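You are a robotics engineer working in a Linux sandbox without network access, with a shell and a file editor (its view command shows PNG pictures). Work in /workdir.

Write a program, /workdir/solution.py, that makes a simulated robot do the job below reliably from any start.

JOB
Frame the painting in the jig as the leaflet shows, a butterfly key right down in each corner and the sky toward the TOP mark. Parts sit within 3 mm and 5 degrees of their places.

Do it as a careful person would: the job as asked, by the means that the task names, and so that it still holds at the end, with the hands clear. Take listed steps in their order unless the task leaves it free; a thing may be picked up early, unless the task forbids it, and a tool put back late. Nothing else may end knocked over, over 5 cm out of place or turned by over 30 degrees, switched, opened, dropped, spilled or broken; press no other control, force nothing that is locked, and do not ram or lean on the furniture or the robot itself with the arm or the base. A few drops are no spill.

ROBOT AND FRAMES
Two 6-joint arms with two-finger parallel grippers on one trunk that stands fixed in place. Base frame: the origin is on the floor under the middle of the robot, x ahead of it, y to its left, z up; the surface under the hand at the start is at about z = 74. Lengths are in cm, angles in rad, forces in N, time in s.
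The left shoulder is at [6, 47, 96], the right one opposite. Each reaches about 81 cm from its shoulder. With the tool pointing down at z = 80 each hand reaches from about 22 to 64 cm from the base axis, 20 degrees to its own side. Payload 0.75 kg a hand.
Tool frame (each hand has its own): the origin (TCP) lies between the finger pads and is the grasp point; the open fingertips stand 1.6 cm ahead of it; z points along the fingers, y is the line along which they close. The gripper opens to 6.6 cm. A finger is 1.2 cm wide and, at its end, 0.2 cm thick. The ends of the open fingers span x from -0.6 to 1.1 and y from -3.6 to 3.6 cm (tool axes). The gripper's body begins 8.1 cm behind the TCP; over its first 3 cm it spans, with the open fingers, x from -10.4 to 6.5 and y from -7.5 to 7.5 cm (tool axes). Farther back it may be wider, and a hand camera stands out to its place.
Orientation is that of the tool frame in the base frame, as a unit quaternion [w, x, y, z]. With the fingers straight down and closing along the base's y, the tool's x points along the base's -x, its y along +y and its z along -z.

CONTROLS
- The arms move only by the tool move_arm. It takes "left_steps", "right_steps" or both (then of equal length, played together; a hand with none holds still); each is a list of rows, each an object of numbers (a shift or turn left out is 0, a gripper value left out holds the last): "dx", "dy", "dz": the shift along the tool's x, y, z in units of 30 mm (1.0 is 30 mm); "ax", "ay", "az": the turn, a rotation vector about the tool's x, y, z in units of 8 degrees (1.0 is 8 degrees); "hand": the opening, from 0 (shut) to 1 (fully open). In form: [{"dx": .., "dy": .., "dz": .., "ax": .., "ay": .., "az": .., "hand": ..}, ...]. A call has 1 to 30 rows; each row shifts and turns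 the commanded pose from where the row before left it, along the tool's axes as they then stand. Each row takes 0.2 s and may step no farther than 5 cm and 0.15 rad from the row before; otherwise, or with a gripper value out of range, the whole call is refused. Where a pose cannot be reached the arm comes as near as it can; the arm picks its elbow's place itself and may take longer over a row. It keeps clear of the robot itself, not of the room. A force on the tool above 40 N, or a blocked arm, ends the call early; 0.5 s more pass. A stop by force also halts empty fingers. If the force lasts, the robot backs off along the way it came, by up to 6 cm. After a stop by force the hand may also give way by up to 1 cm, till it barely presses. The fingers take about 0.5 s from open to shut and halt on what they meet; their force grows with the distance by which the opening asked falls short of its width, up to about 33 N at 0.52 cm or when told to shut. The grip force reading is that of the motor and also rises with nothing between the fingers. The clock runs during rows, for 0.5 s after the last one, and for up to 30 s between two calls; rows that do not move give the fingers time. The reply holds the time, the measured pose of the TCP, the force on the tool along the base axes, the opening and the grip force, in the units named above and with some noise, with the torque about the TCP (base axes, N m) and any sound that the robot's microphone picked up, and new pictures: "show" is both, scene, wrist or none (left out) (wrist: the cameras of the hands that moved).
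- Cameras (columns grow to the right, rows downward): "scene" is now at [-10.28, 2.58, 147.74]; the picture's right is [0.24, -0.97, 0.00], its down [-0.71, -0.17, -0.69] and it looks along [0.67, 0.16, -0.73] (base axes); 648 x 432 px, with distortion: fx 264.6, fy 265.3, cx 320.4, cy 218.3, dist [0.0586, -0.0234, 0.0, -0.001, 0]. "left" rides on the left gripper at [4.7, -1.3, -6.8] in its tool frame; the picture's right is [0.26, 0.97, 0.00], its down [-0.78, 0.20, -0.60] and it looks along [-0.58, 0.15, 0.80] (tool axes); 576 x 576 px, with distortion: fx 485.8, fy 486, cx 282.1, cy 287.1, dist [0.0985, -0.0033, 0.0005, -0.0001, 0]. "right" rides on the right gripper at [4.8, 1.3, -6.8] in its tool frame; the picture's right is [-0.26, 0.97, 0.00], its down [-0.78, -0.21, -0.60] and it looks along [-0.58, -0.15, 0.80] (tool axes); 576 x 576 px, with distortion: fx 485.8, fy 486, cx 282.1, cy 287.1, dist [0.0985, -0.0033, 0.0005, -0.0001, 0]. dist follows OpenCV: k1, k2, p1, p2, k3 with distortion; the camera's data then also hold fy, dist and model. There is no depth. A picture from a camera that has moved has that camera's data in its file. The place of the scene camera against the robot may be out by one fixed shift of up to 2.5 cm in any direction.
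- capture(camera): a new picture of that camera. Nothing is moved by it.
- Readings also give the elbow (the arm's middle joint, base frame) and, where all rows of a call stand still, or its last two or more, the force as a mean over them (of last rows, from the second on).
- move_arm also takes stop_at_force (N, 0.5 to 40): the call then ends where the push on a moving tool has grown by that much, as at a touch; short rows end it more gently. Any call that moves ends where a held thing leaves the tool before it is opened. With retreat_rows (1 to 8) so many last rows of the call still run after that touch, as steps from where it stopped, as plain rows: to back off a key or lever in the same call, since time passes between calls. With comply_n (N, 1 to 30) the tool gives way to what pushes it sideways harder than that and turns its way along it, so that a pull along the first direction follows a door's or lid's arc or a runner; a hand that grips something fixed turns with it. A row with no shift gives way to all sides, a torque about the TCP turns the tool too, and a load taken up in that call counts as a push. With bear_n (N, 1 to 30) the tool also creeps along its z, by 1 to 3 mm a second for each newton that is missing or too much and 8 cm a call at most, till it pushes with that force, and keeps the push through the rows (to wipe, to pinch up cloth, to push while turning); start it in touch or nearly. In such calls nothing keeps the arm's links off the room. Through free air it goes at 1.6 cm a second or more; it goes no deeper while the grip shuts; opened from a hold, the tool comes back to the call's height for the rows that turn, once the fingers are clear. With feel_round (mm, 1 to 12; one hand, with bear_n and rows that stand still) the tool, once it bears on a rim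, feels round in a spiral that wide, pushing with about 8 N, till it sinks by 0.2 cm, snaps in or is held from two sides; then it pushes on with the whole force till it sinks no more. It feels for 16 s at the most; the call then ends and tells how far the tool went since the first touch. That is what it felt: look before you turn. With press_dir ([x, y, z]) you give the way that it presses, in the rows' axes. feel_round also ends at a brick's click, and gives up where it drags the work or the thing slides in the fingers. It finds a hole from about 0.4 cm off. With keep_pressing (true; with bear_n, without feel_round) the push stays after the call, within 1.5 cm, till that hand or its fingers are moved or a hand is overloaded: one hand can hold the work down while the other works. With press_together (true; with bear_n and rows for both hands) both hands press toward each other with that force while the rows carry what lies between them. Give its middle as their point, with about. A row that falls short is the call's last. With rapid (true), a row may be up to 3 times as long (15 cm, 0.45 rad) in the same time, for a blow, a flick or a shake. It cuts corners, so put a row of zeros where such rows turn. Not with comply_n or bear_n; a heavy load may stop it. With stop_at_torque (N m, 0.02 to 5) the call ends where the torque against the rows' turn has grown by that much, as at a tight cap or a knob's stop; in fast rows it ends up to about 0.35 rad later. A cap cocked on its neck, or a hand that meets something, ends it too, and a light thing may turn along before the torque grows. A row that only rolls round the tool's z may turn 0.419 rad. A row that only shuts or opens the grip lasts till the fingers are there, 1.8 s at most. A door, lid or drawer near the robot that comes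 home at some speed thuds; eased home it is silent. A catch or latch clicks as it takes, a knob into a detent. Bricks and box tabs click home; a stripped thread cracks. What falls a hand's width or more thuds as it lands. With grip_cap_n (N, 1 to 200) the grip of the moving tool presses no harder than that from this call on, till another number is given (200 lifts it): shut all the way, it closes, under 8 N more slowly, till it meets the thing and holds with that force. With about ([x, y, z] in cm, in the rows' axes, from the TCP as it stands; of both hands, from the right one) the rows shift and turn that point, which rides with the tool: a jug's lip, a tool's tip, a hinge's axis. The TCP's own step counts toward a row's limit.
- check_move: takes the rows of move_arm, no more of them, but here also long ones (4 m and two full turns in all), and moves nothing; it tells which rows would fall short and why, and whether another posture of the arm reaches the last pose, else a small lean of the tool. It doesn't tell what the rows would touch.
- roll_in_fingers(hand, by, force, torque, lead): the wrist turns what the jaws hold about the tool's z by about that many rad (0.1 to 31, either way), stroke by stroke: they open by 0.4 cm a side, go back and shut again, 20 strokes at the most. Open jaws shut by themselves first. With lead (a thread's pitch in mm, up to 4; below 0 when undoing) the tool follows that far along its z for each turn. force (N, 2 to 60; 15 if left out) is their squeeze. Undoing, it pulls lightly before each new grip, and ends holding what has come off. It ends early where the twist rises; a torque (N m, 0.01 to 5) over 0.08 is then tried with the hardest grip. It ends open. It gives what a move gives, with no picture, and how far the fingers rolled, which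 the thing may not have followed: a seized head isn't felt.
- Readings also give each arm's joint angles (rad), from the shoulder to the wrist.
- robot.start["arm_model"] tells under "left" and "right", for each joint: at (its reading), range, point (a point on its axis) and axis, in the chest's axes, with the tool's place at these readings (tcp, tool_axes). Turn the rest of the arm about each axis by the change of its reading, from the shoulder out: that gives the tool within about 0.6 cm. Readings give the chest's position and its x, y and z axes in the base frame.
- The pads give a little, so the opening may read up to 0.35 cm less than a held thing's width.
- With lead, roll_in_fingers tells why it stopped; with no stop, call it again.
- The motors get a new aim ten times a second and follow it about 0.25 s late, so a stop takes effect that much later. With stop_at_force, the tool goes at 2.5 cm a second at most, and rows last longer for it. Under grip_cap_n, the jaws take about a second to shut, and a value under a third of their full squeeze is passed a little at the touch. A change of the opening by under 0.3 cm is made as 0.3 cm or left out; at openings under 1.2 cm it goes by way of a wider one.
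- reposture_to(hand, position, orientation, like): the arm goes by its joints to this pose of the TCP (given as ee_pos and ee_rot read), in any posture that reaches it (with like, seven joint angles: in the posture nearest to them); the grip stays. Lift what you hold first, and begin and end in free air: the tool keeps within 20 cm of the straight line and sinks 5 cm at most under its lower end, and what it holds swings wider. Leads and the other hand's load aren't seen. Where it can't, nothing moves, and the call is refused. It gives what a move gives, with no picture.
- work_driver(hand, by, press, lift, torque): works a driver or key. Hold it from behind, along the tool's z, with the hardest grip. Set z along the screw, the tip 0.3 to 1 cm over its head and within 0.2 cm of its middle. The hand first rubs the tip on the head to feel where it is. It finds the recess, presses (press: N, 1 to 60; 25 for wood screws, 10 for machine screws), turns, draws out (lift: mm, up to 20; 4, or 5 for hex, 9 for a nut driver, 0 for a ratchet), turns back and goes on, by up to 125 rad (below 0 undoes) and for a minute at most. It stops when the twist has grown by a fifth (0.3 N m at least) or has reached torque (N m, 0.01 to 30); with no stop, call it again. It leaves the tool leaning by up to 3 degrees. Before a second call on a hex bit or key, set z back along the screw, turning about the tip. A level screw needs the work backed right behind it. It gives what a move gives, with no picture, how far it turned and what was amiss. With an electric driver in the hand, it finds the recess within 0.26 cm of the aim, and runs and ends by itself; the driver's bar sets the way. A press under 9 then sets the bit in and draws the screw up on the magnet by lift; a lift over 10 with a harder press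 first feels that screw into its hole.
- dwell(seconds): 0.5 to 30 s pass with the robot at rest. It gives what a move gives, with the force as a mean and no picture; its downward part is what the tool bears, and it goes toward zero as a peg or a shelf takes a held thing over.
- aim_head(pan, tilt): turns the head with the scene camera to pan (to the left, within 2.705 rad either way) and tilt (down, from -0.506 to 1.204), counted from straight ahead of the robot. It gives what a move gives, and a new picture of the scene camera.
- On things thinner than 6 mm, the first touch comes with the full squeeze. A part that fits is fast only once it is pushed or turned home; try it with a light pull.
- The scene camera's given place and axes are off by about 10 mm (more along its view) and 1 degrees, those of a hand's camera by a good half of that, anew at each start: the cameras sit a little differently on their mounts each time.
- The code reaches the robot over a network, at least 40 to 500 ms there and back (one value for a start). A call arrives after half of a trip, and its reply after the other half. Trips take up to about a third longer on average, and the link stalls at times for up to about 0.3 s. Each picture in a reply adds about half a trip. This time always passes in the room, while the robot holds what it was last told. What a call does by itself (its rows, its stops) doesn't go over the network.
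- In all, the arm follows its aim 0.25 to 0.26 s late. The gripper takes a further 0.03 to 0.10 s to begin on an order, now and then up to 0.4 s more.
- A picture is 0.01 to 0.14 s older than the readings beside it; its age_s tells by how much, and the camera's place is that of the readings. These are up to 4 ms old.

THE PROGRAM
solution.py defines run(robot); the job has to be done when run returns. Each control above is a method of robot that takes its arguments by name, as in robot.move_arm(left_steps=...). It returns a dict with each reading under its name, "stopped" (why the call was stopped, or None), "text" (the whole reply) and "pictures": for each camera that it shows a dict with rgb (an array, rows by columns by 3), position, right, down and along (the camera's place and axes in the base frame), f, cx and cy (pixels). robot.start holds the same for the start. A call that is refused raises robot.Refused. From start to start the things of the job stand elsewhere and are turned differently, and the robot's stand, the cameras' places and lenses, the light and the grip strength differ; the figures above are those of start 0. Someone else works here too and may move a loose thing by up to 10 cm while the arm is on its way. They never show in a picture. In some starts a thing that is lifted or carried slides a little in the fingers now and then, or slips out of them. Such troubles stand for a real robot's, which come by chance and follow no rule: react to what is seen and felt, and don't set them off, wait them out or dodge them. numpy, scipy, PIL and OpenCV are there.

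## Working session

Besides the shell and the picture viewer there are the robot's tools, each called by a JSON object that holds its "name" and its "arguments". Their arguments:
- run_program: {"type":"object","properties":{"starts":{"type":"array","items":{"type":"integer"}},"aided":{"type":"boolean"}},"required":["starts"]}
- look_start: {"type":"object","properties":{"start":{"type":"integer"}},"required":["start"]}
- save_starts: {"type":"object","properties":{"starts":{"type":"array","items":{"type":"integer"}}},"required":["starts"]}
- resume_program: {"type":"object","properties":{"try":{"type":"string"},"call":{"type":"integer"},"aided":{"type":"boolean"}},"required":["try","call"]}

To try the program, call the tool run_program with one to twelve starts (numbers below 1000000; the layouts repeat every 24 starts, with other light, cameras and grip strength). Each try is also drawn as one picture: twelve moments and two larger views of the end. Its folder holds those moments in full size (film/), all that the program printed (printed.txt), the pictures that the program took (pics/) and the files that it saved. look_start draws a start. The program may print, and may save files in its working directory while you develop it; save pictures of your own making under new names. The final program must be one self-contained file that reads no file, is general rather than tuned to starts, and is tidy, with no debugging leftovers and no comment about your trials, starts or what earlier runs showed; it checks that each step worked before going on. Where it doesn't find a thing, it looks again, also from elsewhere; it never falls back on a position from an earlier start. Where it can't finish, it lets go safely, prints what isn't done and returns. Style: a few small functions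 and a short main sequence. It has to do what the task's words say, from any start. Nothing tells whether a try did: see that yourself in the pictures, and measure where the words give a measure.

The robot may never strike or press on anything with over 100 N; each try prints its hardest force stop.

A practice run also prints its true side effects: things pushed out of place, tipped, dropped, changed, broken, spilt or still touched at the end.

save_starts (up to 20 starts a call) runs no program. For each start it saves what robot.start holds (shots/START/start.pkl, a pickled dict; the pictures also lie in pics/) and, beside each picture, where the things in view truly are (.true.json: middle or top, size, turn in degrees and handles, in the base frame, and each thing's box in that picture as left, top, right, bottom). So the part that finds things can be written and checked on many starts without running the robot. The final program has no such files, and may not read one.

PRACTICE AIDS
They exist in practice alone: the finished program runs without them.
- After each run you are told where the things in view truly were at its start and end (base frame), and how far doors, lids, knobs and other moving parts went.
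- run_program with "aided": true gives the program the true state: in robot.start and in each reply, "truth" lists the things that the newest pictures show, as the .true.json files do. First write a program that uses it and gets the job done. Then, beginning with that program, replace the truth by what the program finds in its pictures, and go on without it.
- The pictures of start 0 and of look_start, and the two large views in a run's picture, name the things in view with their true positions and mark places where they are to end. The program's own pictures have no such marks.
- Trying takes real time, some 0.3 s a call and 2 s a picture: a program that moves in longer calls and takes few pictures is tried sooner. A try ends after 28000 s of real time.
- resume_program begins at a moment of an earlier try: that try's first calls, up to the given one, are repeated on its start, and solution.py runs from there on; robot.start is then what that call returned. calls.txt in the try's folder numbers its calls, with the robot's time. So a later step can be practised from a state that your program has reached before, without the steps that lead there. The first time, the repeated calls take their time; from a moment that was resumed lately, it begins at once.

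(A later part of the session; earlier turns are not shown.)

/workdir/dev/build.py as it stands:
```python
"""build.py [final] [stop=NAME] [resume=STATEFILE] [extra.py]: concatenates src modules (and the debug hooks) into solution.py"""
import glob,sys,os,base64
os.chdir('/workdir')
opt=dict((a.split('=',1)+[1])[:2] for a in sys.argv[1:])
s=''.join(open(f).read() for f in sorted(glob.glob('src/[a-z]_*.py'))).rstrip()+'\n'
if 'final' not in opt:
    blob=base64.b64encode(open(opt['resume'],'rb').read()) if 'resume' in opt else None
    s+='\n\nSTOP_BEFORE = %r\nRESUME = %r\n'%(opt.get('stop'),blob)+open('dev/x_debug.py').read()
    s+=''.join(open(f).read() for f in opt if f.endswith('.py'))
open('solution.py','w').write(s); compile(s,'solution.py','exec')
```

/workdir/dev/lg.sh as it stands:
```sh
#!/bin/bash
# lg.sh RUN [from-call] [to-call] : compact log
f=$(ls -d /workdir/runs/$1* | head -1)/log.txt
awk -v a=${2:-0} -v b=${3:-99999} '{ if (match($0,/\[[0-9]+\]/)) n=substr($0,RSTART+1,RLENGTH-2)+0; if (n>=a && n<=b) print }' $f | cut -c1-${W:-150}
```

View /workdir/dev/m.png

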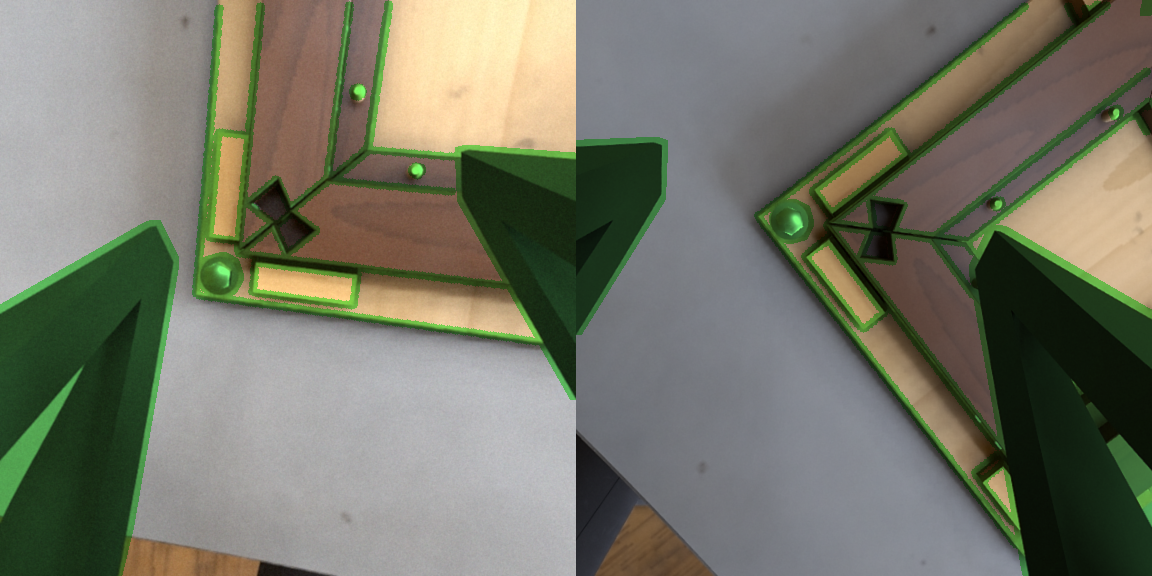

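```bash
cd /workdir; wc -l src/*.py solution.py; ls runs | tail -5; python3 dev/build.py && python3 -m py_compile solution.py && echo ok
```

```text
    79 src/a_geometry.py
   169 src/b_shapes.py
   221 src/c_vision.py
    66 src/d_kinematics.py
    90 src/e_finding.py
   287 src/f_arm.py
    70 src/g_maps.py
   314 src/h_bench.py
   302 src/i_plan.py
   236 src/j_search.py
   266 src/k_skills.py
    92 src/z_main.py
  2304 solution.py
  4496 total
032_start79
032_start80
032_start81
032_start82
032_start83
ok
```

{"name": "run_program", "arguments": {"starts": [97,100,107,108,109,110,111,112,113,114]}}

```text
start 97: the program ran to its end; ended at 1310 s after 656 calls; force stops 0; side effects: none; picture: runs/033_start97/film.png
truly, at the start (base frame, cm): walnut rail middle [39.7, 13.6, 74.9], turned 14.0 degrees; butterfly key middle [67.0, -11.6, 74.8], turned -171.0 degrees; walnut rail middle [41.0, 22.2, 74.9], turned 4.0 degrees; butterfly key middle [57.9, -21.8, 74.8], turned 162.0 degrees; walnut rail middle [42.0, 30.6, 74.9], turned 168.0 degrees; butterfly key middle [53.0, -30.6, 74.8], turned 45.0 degrees; walnut rail middle [61.9, 20.2, 74.9], turned -119.0 degrees; butterfly key middle [42.8, -34.0, 74.8], turned 106.0 degrees; barn panel middle [35.7, -33.8, 75.0], turned -171.0 degrees; spruce panel middle [35.6, -19.1, 75.0], turned -90.0 degrees; floor slat middle [40.7, 44.3, 74.7], turned -1.0 degrees; carrier end middle [56.0, 50.5, 81.5], turned -180.0 degrees; floor slat middle [40.7, 50.9, 74.7], turned 1.0 degrees; floor slat middle [40.7, 57.5, 74.7], turned 0.0 degrees; soccer ball middle [79.3, 34.3, 84.2], turned -73.0 degrees; bit holder middle [36.7, 65.5, 74.8], turned 0.0 degrees
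truly, at the end (base frame, cm): walnut rail middle [43.2, -1.9, 76.1], turned -90.0 degrees; butterfly key middle [42.6, 5.6, 76.6], turned 44.0 degrees; walnut rail middle [57.1, -2.1, 76.1], turned 90.0 degrees; butterfly key middle [42.6, -9.5, 76.6], turned -46.0 degrees; walnut rail middle [50.2, 5.0, 76.1], turned 180.0 degrees; butterfly key middle [57.8, 5.5, 76.6], turned -46.0 degrees; walnut rail middle [50.1, -8.9, 76.1], turned 0.0 degrees; butterfly key middle [57.7, -9.7, 76.6], turned 44.0 degrees; barn panel middle [50.2, 1.0, 77.0], turned -90.0 degrees; spruce panel middle [50.1, -5.1, 77.0], turned -91.0 degrees; floor slat middle [40.7, 50.9, 74.7], turned 1.0 degrees; floor slat middle [40.7, 44.3, 74.7], turned -1.0 degrees; floor slat middle [40.7, 57.5, 74.7], turned 0.0 degrees; bit holder middle [36.7, 65.5, 74.8], turned 0.0 degrees; handle key middle [38.1, 74.2, 77.3], turned 0.0 degrees; carrier end middle [56.0, 50.5, 81.5], turned -180.0 degrees
At the left rail: the left rail does not sit right
At the top left key: the left hand cannot reach there
At the bottom left key: the right hand cannot reach there

start 100: the program ran to its end; ended at 1085 s after 532 calls; force stops 0; side effects: none; picture: runs/033_start100/film.png
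truly, at the start (base frame, cm): walnut rail middle [42.2, 14.1, 74.9], turned 5.0 degrees; butterfly key middle [53.2, -23.1, 74.8], turned -153.0 degrees; walnut rail middle [38.2, 26.0, 74.9], turned 34.0 degrees; butterfly key middle [57.0, -19.0, 74.8], turned 30.0 degrees; walnut rail middle [38.6, 37.5, 74.9], turned 177.0 degrees; butterfly key middle [56.3, -33.2, 74.8], turned 140.0 degrees; walnut rail middle [58.7, 21.5, 74.9], turned 95.0 degrees; butterfly key middle [61.2, -19.6, 74.8], turned 128.0 degrees; barn panel middle [40.7, -33.7, 75.0], turned -101.0 degrees; spruce panel middle [32.9, -3.2, 75.0], turned -175.0 degrees; floor slat middle [40.7, 44.3, 74.7], turned -1.0 degrees; floor slat middle [40.7, 50.9, 74.7], turned 1.0 degrees; carrier end middle [56.0, 50.5, 81.5], turned -180.0 degrees; floor slat middle [40.7, 57.5, 74.7], turned 0.0 degrees
truly, at the end (base frame, cm): walnut rail middle [43.2, -1.8, 76.1], turned -90.0 degrees; butterfly key middle [57.8, 5.7, 76.6], turned -43.0 degrees; walnut rail middle [57.2, -1.9, 76.1], turned 90.0 degrees; butterfly key middle [42.6, -9.4, 76.6], turned 135.0 degrees; walnut rail middle [50.2, -8.8, 76.1], turned -1.0 degrees; butterfly key middle [57.8, -9.5, 76.6], turned -134.0 degrees; walnut rail middle [50.2, 5.0, 76.1], turned -180.0 degrees; butterfly key middle [42.6, 5.7, 76.6], turned 44.0 degrees; barn panel middle [50.2, 1.2, 77.0], turned -90.0 degrees; spruce panel middle [50.2, -4.9, 77.0], turned -91.0 degrees; floor slat middle [40.7, 50.9, 74.7], turned 1.0 degrees; floor slat middle [40.7, 44.3, 74.7], turned -1.0 degrees; floor slat middle [40.7, 57.5, 74.7], turned 0.0 degrees; bit holder middle [36.7, 65.5, 74.8], turned 0.0 degrees; handle key middle [38.1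, 74.2, 77.3], turned 0.0 degrees; carrier end middle [56.0, 50.5, 81.5], turned -180.0 degrees
At the barn panel: the barn panel slipped out

start 107: the program ran to its end; ended at 1055 s after 507 calls; force stops 0; side effects: none; picture: runs/033_start107/film.png
truly, at the start (base frame, cm): walnut rail middle [36.5, 10.1, 74.9], turned 46.0 degrees; butterfly key middle [61.1, -20.8, 74.8], turned 130.0 degrees; walnut rail middle [41.3, 22.9, 74.9], turned -3.0 degrees; butterfly key middle [65.2, -17.1, 74.8], turned 17.0 degrees; walnut rail middle [42.0, 32.3, 74.9], turned -7.0 degrees; butterfly key middle [64.4, -27.4, 74.8], turned -174.0 degrees; walnut rail middle [58.3, 28.3, 74.9], turned -96.0 degrees; butterfly key middle [68.9, -29.0, 74.8], turned 155.0 degrees; barn panel middle [37.5, -34.6, 75.0], turned 53.0 degrees; spruce panel middle [50.4, -25.3, 75.0], turned -165.0 degrees; floor slat middle [40.7, 44.3, 74.7], turned -1.0 degrees; floor slat middle [40.7, 50.9, 74.7], turned 1.0 degrees; carrier end middle [56.0, 50.5, 81.5], turned -180.0 degrees; floor slat middle [40.7, 57.5, 74.7], turned 0.0 degrees
truly, at the end (base frame, cm): walnut rail middle [57.2, -2.0, 76.1], turned 90.0 degrees; walnut rail middle [43.3, -2.0, 76.1], turned -90.0 degrees; butterfly key middle [57.8, -9.6, 76.6], turned 45.0 degrees; walnut rail middle [50.2, -8.9, 76.1], turned 0.0 degrees; butterfly key middle [42.7, 5.5, 76.6], turned -135.0 degrees; walnut rail middle [50.3, 4.9, 76.1], turned -180.0 degrees; butterfly key middle [42.7, -9.6, 76.6], turned -46.0 degrees; barn panel middle [50.3, 0.9, 77.0], turned -90.0 degrees; spruce panel middle [50.3, -5.0, 77.0], turned -90.0 degrees; floor slat middle [40.7, 50.9, 74.7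], turned 1.0 degrees; floor slat middle [40.7, 44.3, 74.7], turned -1.0 degrees; floor slat middle [40.7, 57.5, 74.7], turned 0.0 degrees; bit holder middle [36.7, 65.5, 74.8], turned 0.0 degrees; handle key middle [38.1, 74.2, 77.3], turned 0.0 degrees; carrier end middle [56.0, 50.5, 81.5], turned -180.0 degrees; slotted stand middle [35.7, 80.6, 74.9], turned -90.0 degrees
At the right rail: the rail slipped out

start 108: the program ran to its end; ended at 1063 s after 503 calls; force stops 0; side effects: none; picture: runs/033_start108/film.png
truly, at the start (base frame, cm): walnut rail middle [30.1, 24.8, 74.9], turned 8.0 degrees; butterfly key middle [57.7, -1.5, 74.8], turned 54.0 degrees; walnut rail middle [29.5, 35.1, 74.9], turned 14.0 degrees; butterfly key middle [48.6, -18.4, 74.8], turned -110.0 degrees; walnut rail middle [36.3, 47.3, 74.9], turned 5.0 degrees; butterfly key middle [52.7, -7.0, 74.8], turned 71.0 degrees; walnut rail middle [49.0, 31.3, 74.9], turned -124.0 degrees; butterfly key middle [51.7, -26.0, 74.8], turned 60.0 degrees; barn panel middle [32.5, -25.0, 75.0], turned -44.0 degrees; spruce panel middle [34.6, -12.6, 75.0], turned -102.0 degrees; floor slat middle [30.7, 54.3, 74.7], turned -1.0 degrees; carrier end middle [46.0, 60.5, 81.5], turned -180.0 degrees; floor slat middle [30.7, 60.9, 74.7], turned 1.0 degrees; soccer ball middle [68.9, 47.4, 84.2], turned -95.0 degrees; floor slat middle [30.7, 67.5, 74.7], turned 0.0 degrees; blue bench tray middle [70.2, 46.2, 75.1], turned -87.0 degrees
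truly, at the end (base frame, cm): walnut rail middle [47.2, 8.0, 76.1], turned 90.0 degrees; butterfly key middle [32.6, 15.7, 76.6], turned 45.0 degrees; walnut rail middle [40.2, 15.0, 76.1], turned 180.0 degrees; butterfly key middle [47.8, 15.6, 76.6], turned -45.0 degrees; walnut rail middle [40.3, 1.1, 76.1], turned 0.0 degrees; walnut rail middle [33.2, 8.1, 76.1], turned -90.0 degrees; butterfly key middle [32.6, 0.5, 76.6], turned -45.0 degrees; barn panel middle [40.2, 11.1, 77.0], turned -90.0 degrees; spruce panel middle [40.2, 5.0, 77.0], turned -90.0 degrees; floor slat middle [30.7, 54.3, 74.7], turned -1.0 degrees; floor slat middle [30.7, 60.9, 74.7], turned 1.0 degrees; carrier end middle [46.0, 60.5, 81.5], turned -180.0 degrees; floor slat middle [30.7, 67.5, 74.7], turned 0.0 degrees; bit holder middle [26.7, 75.5, 74.8], turned 0.0 degrees; handle key middle [28.1, 84.2, 77.3], turned 0.0 degrees

start 109: the program ran to its end; ended at 1203 s after 559 calls; force stops 0; side effects: none; picture: runs/033_start109/film.png
truly, at the start (base frame, cm): walnut rail middle [38.0, 14.4, 74.9], turned 5.0 degrees; butterfly key middle [54.5, -17.6, 74.8], turned -126.0 degrees; walnut rail middle [38.2, 23.8, 74.9], turned 16.0 degrees; butterfly key middle [63.6, -20.4, 74.8], turned -22.0 degrees; walnut rail middle [36.3, 35.4, 74.9], turned -2.0 degrees; butterfly key middle [61.4, -27.0, 74.8], turned -21.0 degrees; walnut rail middle [54.9, 25.0, 74.9], turned -71.0 degrees; butterfly key middle [55.0, -32.4, 74.8], turned 28.0 degrees; barn panel middle [45.6, -34.5, 75.0], turned 110.0 degrees; spruce panel middle [33.8, -16.1, 75.0], turned -163.0 degrees; floor slat middle [40.7, 44.3, 74.7], turned -1.0 degrees; floor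 slat middle [40.7, 50.9, 74.7], turned 1.0 degrees; carrier end middle [56.0, 50.5, 81.5], turned -180.0 degrees; floor slat middle [40.7, 57.5, 74.7], turned 0.0 degrees; soccer ball middle [74.3, 44.9, 84.2], turned -118.0 degrees; bit holder middle [36.7, 65.5, 74.8], turned 0.0 degrees
truly, at the end (base frame, cm): walnut rail middle [50.3, 5.0, 76.1], turned 180.0 degrees; butterfly key middle [57.9, 5.6, 76.6], turned 135.0 degrees; walnut rail middle [57.2, -1.9, 76.1], turned 90.0 degrees; butterfly key middle [42.7, 5.7, 76.6], turned 44.0 degrees; walnut rail middle [43.3, -1.9, 76.1], turned -90.0 degrees; butterfly key middle [57.8, -9.6, 76.6], turned 47.0 degrees; walnut rail middle [50.2, -8.9, 76.1], turned 0.0 degrees; butterfly key middle [42.6, -9.5, 76.6], turned 133.0 degrees; barn panel middle [50.3, 1.2, 77.0], turned -90.0 degrees; spruce panel middle [50.3, -5.0, 77.0], turned -90.0 degrees; floor slat middle [40.7, 50.9, 74.7], turned 1.0 degrees; floor slat middle [40.7, 44.3, 74.7], turned -1.0 degrees; floor slat middle [40.7, 57.5, 74.7], turned 0.0 degrees; bit holder middle [36.7, 65.5, 74.8], turned 0.0 degrees; handle key middle [38.1, 74.2, 77.3], turned 0.0 degrees; carrier end middle [56.0, 50.5, 81.5], turned -180.0 degrees
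At the bottom rail: the rail is not where it was
At the spruce panel: the spruce panel cannot be lined up
At the spruce panel: the spruce panel slipped out

start 110: the program ran to its end; ended at 1174 s after 458 calls; force stops 0; side effects: none; picture: runs/033_start110/film.png
truly, at the start (base frame, cm): walnut rail middle [35.6, 19.2, 74.9], turned 141.0 degrees; butterfly key middle [66.0, -14.8, 74.8], turned 116.0 degrees; walnut rail middle [41.4, 37.1, 74.9], turned 3.0 degrees; butterfly key middle [64.1, -20.9, 74.8], turned 80.0 degrees; walnut rail middle [41.7, 30.5, 74.9], turned -1.0 degrees; butterfly key middle [56.5, -19.1, 74.8], turned 151.0 degrees; walnut rail middle [56.0, 16.6, 74.9], turned -142.0 degrees; butterfly key middle [76.5, -36.4, 74.8], turned -33.0 degrees; barn panel middle [48.9, -31.9, 75.0], turned -100.0 degrees; spruce panel middle [41.0, -21.6, 75.0], turned -69.0 degrees; floor slat middle [40.7, 44.3, 74.7], turned -1.0 degrees; carrier end middle [56.0, 50.5, 81.5], turned -180.0 degrees; floor slat middle [40.7, 50.9, 74.7], turned 1.0 degrees; floor slat middle [40.7, 57.5, 74.7], turned 0.0 degrees; soccer ball middle [78.6, 43.6, 84.2], turned -136.0 degrees; bit holder middle [36.7, 65.5, 74.8], turned 0.0 degrees
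truly, at the end (base frame, cm): walnut rail middle [43.2, -2.1, 76.1], turned -90.0 degrees; butterfly key middle [57.8, 5.6, 76.6], turned 133.0 degrees; walnut rail middle [50.2, -9.0, 76.1], turned 0.0 degrees; butterfly key middle [42.6, -9.7, 76.6], turned -43.0 degrees; walnut rail middle [57.2, -2.0, 76.1], turned 90.0 degrees; butterfly key middle [57.8, -9.6, 76.6], turned -135.0 degrees; walnut rail middle [50.3, 5.0, 76.1], turned 180.0 degrees; butterfly key middle [76.5, -36.4, 74.8], turned -33.0 degrees; barn panel middle [48.9, -31.9, 75.0], turned -100.0 degrees; spruce panel middle [41.0, -21.6, 75.0], turned -69.0 degrees; floor slat middle [40.7, 50.9, 74.7], turned 1.0 degrees; floor slat middle [40.7, 44.3, 74.7], turned -1.0 degrees; floor slat middle [40.7, 57.5, 74.7], turned 0.0 degrees; bit holder middle [36.7, 65.5, 74.8], turned 0.0 degrees; handle key middle [38.1, 74.2, 77.3], turned 0.0 degrees; carrier end middle [56.0, 50.5, 81.5], turned -180.0 degrees
At the bottom rail: the rail slipped out
At the right rail: the rail is not where it was
At the bottom left key: no key is to be had
At the bottom left key: no key is to be had
At the bottom left key: no key is to be had
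Not done: bottom left key, barn panel, spruce panel

start 111: the program ran to its end; ended at 1405 s after 552 calls; force stops 0; side effects: none; picture: runs/033_start111/film.png
truly, at the start (base frame, cm): walnut rail middle [33.8, 18.5, 74.9], turned -1.0 degrees; butterfly key middle [54.1, -15.0, 74.8], turned 127.0 degrees; walnut rail middle [34.4, 26.9, 74.9], turned -9.0 degrees; butterfly key middle [51.8, -22.9, 74.8], turned 166.0 degrees; walnut rail middle [42.7, 35.0, 74.9], turned -179.0 degrees; butterfly key middle [60.1, -25.6, 74.8], turned 66.0 degrees; walnut rail middle [35.6, 42.8, 74.9], turned -4.0 degrees; butterfly key middle [65.8, -23.9, 74.8], turned 168.0 degrees; barn panel middle [37.0, -27.1, 75.0], turned 49.0 degrees; spruce panel middle [38.4, -14.4, 75.0], turned -94.0 degrees; floor slat middle [35.7, 49.3, 74.7], turned -1.0 degrees; floor slat middle [35.7, 55.9, 74.7], turned 1.0 degrees; carrier end middle [51.0, 55.5, 81.5], turned -180.0 degrees; floor slat middle [35.7, 62.5, 74.7], turned 0.0 degrees; soccer ball middle [65.9, 51.0, 84.2], turned -112.0 degrees; bit holder middle [31.7, 70.5, 74.8], turned 0.0 degrees
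truly, at the end (base frame, cm): walnut rail middle [52.2, 2.9, 76.1], turned 90.0 degrees; butterfly key middle [52.9, 10.5, 76.6], turned -45.0 degrees; walnut rail middle [38.3, 2.9, 76.1], turned -91.0 degrees; butterfly key middle [37.6, -4.7, 76.6], turned 137.0 degrees; walnut rail middle [45.3, 9.8, 76.1], turned -180.0 degrees; butterfly key middle [52.8, -4.7, 76.6], turned 43.0 degrees; walnut rail middle [45.2, -4.0, 76.1], turned 0.0 degrees; butterfly key middle [37.8, 10.2, 77.5], turned -140.0 degrees; barn panel middle [37.0, -27.1, 75.0], turned 49.0 degrees; spruce panel middle [38.4, -14.4, 75.0], turned -94.0 degrees; floor slat middle [35.7, 49.3, 74.7], turned -1.0 degrees; floor slat middle [35.7, 55.9, 74.7], turned 1.0 degrees; floor slat middle [35.7, 62.5, 74.7], turned 0.0 degrees; carrier end middle [51.0, 55.5, 81.5], turned -180.0 degrees; bit holder middle [31.7, 70.5, 74.8], turned 0.0 degrees; handle key middle [33.1, 79.2, 77.3], turned 0.0 degrees
truly, parts that move: third grey pliers jaw turns from 0 (shut) to 28 (open) degrees: 13.1 at the start, 13.1 to 13.1 on the way, 13.1 at the end
At the bottom left key: the key slipped out
At the bottom left key: the key is not where it was
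At the bottom left key: the key is not where it was put
At the bottom left key: no key is to be had
At the bottom left key: the key is not where it was
At the bottom left key: no key is to be had
At the bottom left key: no key is to be had
Not done: bottom left key, barn panel, spruce panel

start 112: the program ran to its end; ended at 893 s after 440 calls; force stops 0; side effects: none; picture: runs/033_start112/film.png
truly, at the start (base frame, cm): walnut rail middle [28.0, -0.4, 74.9], turned 110.0 degrees; butterfly key middle [52.0, -18.8, 74.8], turned -58.0 degrees; walnut rail middle [39.6, 18.0, 74.9], turned 12.0 degrees; butterfly key middle [58.5, -26.0, 74.8], turned -66.0 degrees; walnut rail middle [36.6, 32.5, 74.9], turned -174.0 degrees; butterfly key middle [53.8, -29.6, 74.8], turned -68.0 degrees; walnut rail middle [56.7, 24.6, 74.9], turned -102.0 degrees; butterfly key middle [54.6, -36.2, 74.8], turned 172.0 degrees; barn panel middle [32.4, -31.5, 75.0], turned 82.0 degrees; spruce panel middle [35.3, -20.2, 75.0], turned 108.0 degrees; floor slat middle [35.7, 44.3, 74.7], turned -1.0 degrees; carrier end middle [51.0, 50.5, 81.5], turned -180.0 degrees; floor slat middle [35.7, 50.9, 74.7], turned 1.0 degrees
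truly, at the end (base frame, cm): walnut rail middle [52.1, -2.0, 76.1], turned 90.0 degrees; walnut rail middle [38.2, -2.0, 76.1], turned -90.0 degrees; butterfly key middle [37.5, 5.6, 76.6], turned 44.0 degrees; walnut rail middle [45.1, -9.0, 76.1], turned 0.0 degrees; butterfly key middle [37.5, -9.6, 76.6], turned -46.0 degrees; walnut rail middle [45.1, 4.9, 76.1], turned 180.0 degrees; barn panel middle [45.2, 1.0, 77.0], turned -90.0 degrees; spruce panel middle [45.1, -5.0, 77.0], turned -90.0 degrees; floor slat middle [35.7, 50.9, 74.7], turned 1.0 degrees; floor slat middle [35.7, 44.3, 74.7], turned -1.0 degrees; floor slat middle [35.7, 57.5, 74.7], turned 0.0 degrees; bit holder middle [31.7, 65.5, 74.8], turned 0.0 degrees; carrier end middle [51.0, 50.5, 81.5], turned -180.0 degrees; handle key middle [33.1, 74.2, 77.3], turned 0.0 degrees; slotted stand middle [30.7, 80.6, 74.9], turned -90.0 degrees; carrier divider middle [28.3, 83.0, 76.4], turned 0.0 degrees
truly, parts that move: third grey pliers jaw turns from 0 (shut) to 28 (open) degrees: 13.8 at the start, 13.8 to 13.8 on the way, 13.8 at the end
At the bottom rail: the rail is not where it was

start 113: the program ran to its end; ended at 2104 s after 1131 calls; force stops 0; side effects: none; picture: runs/033_start113/film.png
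truly, at the start (base frame, cm): walnut rail middle [33.1, 20.0, 74.9], turned -7.0 degrees; butterfly key middle [51.1, -11.5, 74.8], turned -134.0 degrees; walnut rail middle [36.5, 27.7, 74.9], turned 0.0 degrees; butterfly key middle [56.7, -17.1, 74.8], turned -103.0 degrees; walnut rail middle [44.9, 38.9, 74.9], turned -5.0 degrees; butterfly key middle [50.3, -18.1, 74.8], turned 110.0 degrees; walnut rail middle [53.9, 23.9, 74.9], turned 86.0 degrees; butterfly key middle [68.1, -29.9, 74.8], turned 154.0 degrees; barn panel middle [50.9, -27.6, 75.0], turned 107.0 degrees; spruce panel middle [37.4, -14.9, 75.0], turned -83.0 degrees; carrier end middle [51.0, 55.5, 81.5], turned -180.0 degrees; floor slat middle [35.7, 49.3, 74.7], turned -1.0 degrees; floor slat middle [35.7, 55.9, 74.7], turned 1.0 degrees; floor slat middle [35.7, 62.5, 74.7], turned 0.0 degrees; soccer ball middle [72.6, 45.0, 84.2], turned -131.0 degrees; bit holder middle [31.7, 70.5, 74.8], turned 0.0 degrees
truly, at the end (base frame, cm): walnut rail middle [52.2, 3.1, 76.1], turned 90.0 degrees; butterfly key middle [51.1, -11.5, 74.8], turned -134.0 degrees; walnut rail middle [43.5, 19.5, 74.9], turned -166.0 degrees; butterfly key middle [56.7, -17.1, 74.8], turned -103.0 degrees; walnut rail middle [38.4, -22.5, 74.9], turned -167.0 degrees; butterfly key middle [50.3, -18.1, 74.8], turned 110.0 degrees; walnut rail middle [44.8, 10.0, 76.1], turned 180.0 degrees; butterfly key middle [68.1, -29.9, 74.8], turned 154.0 degrees; barn panel middle [50.9, -27.6, 75.0], turned 107.0 degrees; spruce panel middle [37.4, -14.9, 75.0], turned -83.0 degrees; floor slat middle [35.7, 49.3, 74.7], turned -1.0 degrees; floor slat middle [35.7, 55.9, 74.7], turned 1.0 degrees; floor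 slat middle [35.7, 62.5, 74.7], turned 0.0 degrees; carrier end middle [51.0, 55.5, 81.5], turned -180.0 degrees; bit holder middle [31.7, 70.5, 74.8], turned 0.0 degrees; handle key middle [33.1, 79.2, 77.3], turned 0.0 degrees
At the top rail: the rail slipped out
At the left rail: the rail slipped out
At the right rail: the rail cannot be lined up
At the bottom rail: the bottom rail does not sit right
At the right rail: the rail cannot be lined up
At the top rail: the top rail does not sit right
At the top rail: the top rail does not sit right
At the right rail: the rail does not go in
The top rail may not sit quite right.
At the right rail: the rail does not go in
At the top rail: the top rail does not sit right
At the right rail: the rail does not go in
At the top rail: the top rail does not sit right
At the right rail: the rail slipped out
At the right rail: the rail does not go in
At the right rail: the left hand cannot reach there
At the top rail: the top rail does not sit right
At the top rail: the rail slipped out
At the right rail: the rail cannot be lined up
At the bottom rail: the bottom rail does not sit right
At the bottom rail: the right hand cannot reach there
At the bottom rail: the rail slipped out
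At the bottom rail: the rail slipped out
At the bottom rail: the right hand cannot reach there
At the bottom rail: the left rail does not sit right
Not done: bottom rail, left rail, right rail, top right key, top left key, bottom right key, bottom left key, barn panel, spruce panel

start 114: the program ran to its end; ended at 1132 s after 562 calls; force stops 0; side effects: none; picture: runs/033_start114/film.png
truly, at the start (base frame, cm): walnut rail middle [33.3, -2.8, 74.9], turned -90.0 degrees; butterfly key middle [67.5, -11.0, 74.8], turned 88.0 degrees; walnut rail middle [50.6, 25.1, 74.9], turned -151.0 degrees; butterfly key middle [47.2, -19.2, 74.8], turned 78.0 degrees; walnut rail middle [43.5, 38.3, 74.9], turned 0.0 degrees; butterfly key middle [41.2, -38.4, 74.8], turned -139.0 degrees; walnut rail middle [58.0, 13.7, 74.9], turned 173.0 degrees; butterfly key middle [59.5, -38.7, 74.8], turned -27.0 degrees; barn panel middle [52.3, -28.3, 75.0], turned 90.0 degrees; spruce panel middle [35.0, -18.5, 75.0], turned 92.0 degrees; floor slat middle [40.7, 44.3, 74.7], turned -1.0 degrees; carrier end middle [56.0, 50.5, 81.5], turned -180.0 degrees; floor slat middle [40.7, 50.9, 74.7], turned 1.0 degrees; floor slat middle [40.7, 57.5, 74.7], turned 0.0 degrees; soccer ball middle [75.5, 40.4, 84.2], turned -132.0 degrees; blue bench tray middle [75.5, 37.1, 75.1], turned -121.0 degrees
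truly, at the end (base frame, cm): walnut rail middle [43.2, -1.9, 76.1], turned -90.0 degrees; butterfly key middle [42.6, 5.7, 76.6], turned -135.0 degrees; walnut rail middle [57.1, -1.9, 76.1], turned 89.0 degrees; butterfly key middle [57.8, 5.7, 76.6], turned -44.0 degrees; walnut rail middle [50.1, -8.9, 76.1], turned 0.0 degrees; butterfly key middle [42.6, -9.5, 76.6], turned -47.0 degrees; walnut rail middle [50.2, 5.0, 76.1], turned 180.0 degrees; butterfly key middle [57.7, -9.5, 76.6], turned 46.0 degrees; barn panel middle [50.2, 1.2, 77.0], turned -90.0 degrees; spruce panel middle [50.1, -4.9, 77.0], turned -90.0 degrees; floor slat middle [40.7, 50.9, 74.7], turned 1.0 degrees; floor slat middle [40.7, 44.3, 74.7], turned -1.0 degrees; floor slat middle [40.7, 57.5, 74.7], turned 0.0 degrees; bit holder middle [36.7, 65.5, 74.8], turned 0.0 degrees; handle key middle [38.1, 74.2, 77.3], turned 0.0 degrees; carrier end middle [56.0, 50.5, 81.5], turned -180.0 degrees
truly, parts that move: third grey pliers jaw turns from 0 (shut) to 28 (open) degrees: 13.1 at the start, 13.1 to 13.1 on the way, 13.1 at the end
At the top rail: the rail is not where it was
```

```bash
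cd /workdir; cat dev/v.sh; W=170 dev/v.sh 033_start113 0 420 | head -230
```

```text
#!/bin/bash
# v.sh RUN from to [extra grep]: brief log
W=${W:-165}; /workdir/dev/lg.sh $1 $2 $3 | grep "####\|pick \|put \|STOP\|TROUBLE\|misfit\|push_rail\|SOUND\|INJECT\|find_fallen\|review\|press \|Error${4:+\|$4}" | sed 's/^ *//; s/  */ /g' | cut -c1-$W
[27] #### fill top rail t=57 real=61
[34] pick left rail (34.44 27.75 74.00 y0.6 t0.0) tilt -30 x -0.5 w 3.0 h 1.2
[43] STOP stopped in row 7 (left hand): the held thing left the tool; the commanded pose is now the measured one [] 0.0 6.6
[44] TROUBLE the rail slipped out
[44] #### fill top rail t=102 real=134
[46] find_fallen rail [34.38 29.92 77.89]
[48] =find_fallen ['(30.90 20.00 74.00 y-5.7 t0.0) mid [31.11 22.14 74.9 ]', '(34.31 27.46 74.00 y-0.1 t0.0) mid [34.31 29.61 74.9 ]'] | truth []
[48] pick left rail (30.90 20.00 74.00 y-5.7 t0.0) tilt -30 x -0.5 w 3.0 h 1.2
[56] put top rail (52.57 5.62 75.20 y91.1 t0.0)
[79] =misfit [ 0.11 -0.03] off (-0.05 -0.04 -0.17 y-0.1 t1.1) []
[79] #### fill bottom rail t=162 real=196
[79] pick left rail (42.59 39.05 74.00 y-3.6 t0.0) tilt -10 x -0.2 w 3.0 h 1.1
[88] put bottom rail (34.47 5.28 75.20 y-88.9 t0.0)
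[104] =misfit [0.21 0. ] off (-0.20 -0.01 0.00 y0.1 t0.0) []
[104] #### fill left rail t=207 real=242
[104] pick left rail (54.08 26.30 74.00 y87.2 t0.0) tilt -10 x 0.2 w 3.0 h 1.1
[113] put left rail (43.35 14.50 75.20 y-178.9 t0.0)
[115] STOP stopped in row 11 (left hand): the held thing left the tool; the commanded pose is now the measured one [] 0.0 6.6
[116] TROUBLE the rail slipped out
[116] #### fill left rail t=230 real=262
[118] find_fallen rail [46.93 18.35 80.32]
[120] =find_fallen ['(49.46 21.30 75.03 y132.8 t8.1) mid [47.88 19.99 76.14]'] | truth []
[120] pick left rail (49.46 21.30 75.03 y132.8 t8.1) tilt -10 x 0.2 w 3.0 h 2.1
[132] put left rail (43.35 14.50 75.20 y-178.9 t0.0)
[148] =misfit [0.08 0. ] off (-0.02 0.03 0.00 y0.3 t0.0) []
[148] #### fill right rail t=289 real=338
[148] pick left rail (34.31 27.46 74.00 y-0.1 t0.0) tilt -30 x 0.5 w 3.0 h 1.2
[157] put right rail (43.70 -3.60 75.20 y1.1 t0.0)
[226] TROUBLE the rail cannot be lined up
[226] #### fill right rail t=424 real=510
[227] put table (43.00 24.00 74.00 y15.0 t0.0)
[237] review_rails 
[241] =misfit [0.29 0. ] off (-0.24 -0.08 0.00 y0.4 t0.0) []
[242] =misfit [0.65 0.33] off (0.44 0.02 0.25 y2.0 t4.5) []
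[242] TROUBLE the bottom rail does not sit right
[242] #### fill bottom rail t=450 real=549
[242] =misfit [0.65 0.33] off (0.44 0.02 0.25 y2.0 t4.5) []
[242] pick right rail (34.50 4.84 75.45 y-86.9 t4.5) tilt -10 x 1.2 w 3.0 h 1.3
[255] put bottom rail (34.47 5.28 75.20 y-88.9 t0.0)
[267] =misfit [0.1 0. ] off (0.02 -0.04 0.00 y0.3 t0.0) []
[267] #### fill right rail t=498 real=585
[267] pick left rail (43.27 23.89 74.00 y15.4 t0.0) tilt -40 x 0.6 w 3.0 h 1.3
[277] put right rail (43.70 -3.60 75.20 y1.1 t0.0)
[318] TROUBLE the rail cannot be lined up
[318] #### fill right rail t=586 real=680
[319] put table (39.00 24.00 74.00 y-165.0 t0.0)
[332] review_rails 
[336] =misfit [ 0.44 -0.17] off (-0.42 -0.06 -0.20 y0.2 t0.4) []
[336] TROUBLE the top rail does not sit right
[336] #### fill top rail t=620 real=724
[336] =misfit [0.44 0. ] off (-0.42 -0.06 0.00 y0.2 t0.0) []
[336] pick left rail (52.64 5.21 75.20 y91.3 t0.0) tilt -30 x 0.9 w 3.0 h 1.2
[348] put top rail (52.57 5.62 75.20 y91.1 t0.0)
[374] =misfit [ 0.35 -0.18] off (-0.27 0.17 -0.21 y0.2 t0.4) []
[374] push_rail (52.40 5.35 75.20 y91.3 t0.0)
[386] =misfit [0.4 0. ] off (-0.37 -0.04 0.00 y0.3 t0.0) []
[386] #### fill top rail t=704 real=819
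[386] =misfit [0.4 0. ] off (-0.37 -0.04 0.00 y0.3 t0.0) []
[386] pick left rail (52.62 5.25 75.20 y91.4 t0.0) tilt -30 x 0.9 w 3.0 h 1.2
[395] put top rail (52.57 5.62 75.20 y91.1 t0.0)
[418] =misfit [ 0.19 -0.15] off (-0.13 0.08 -0.21 y0.4 t0.5) []
[418] #### fill right rail t=762 real=896
[418] pick left rail (39.07 23.99 74.00 y-165.1 t0.0) tilt -35 x -0.8 w 3.0 h 1.3
```

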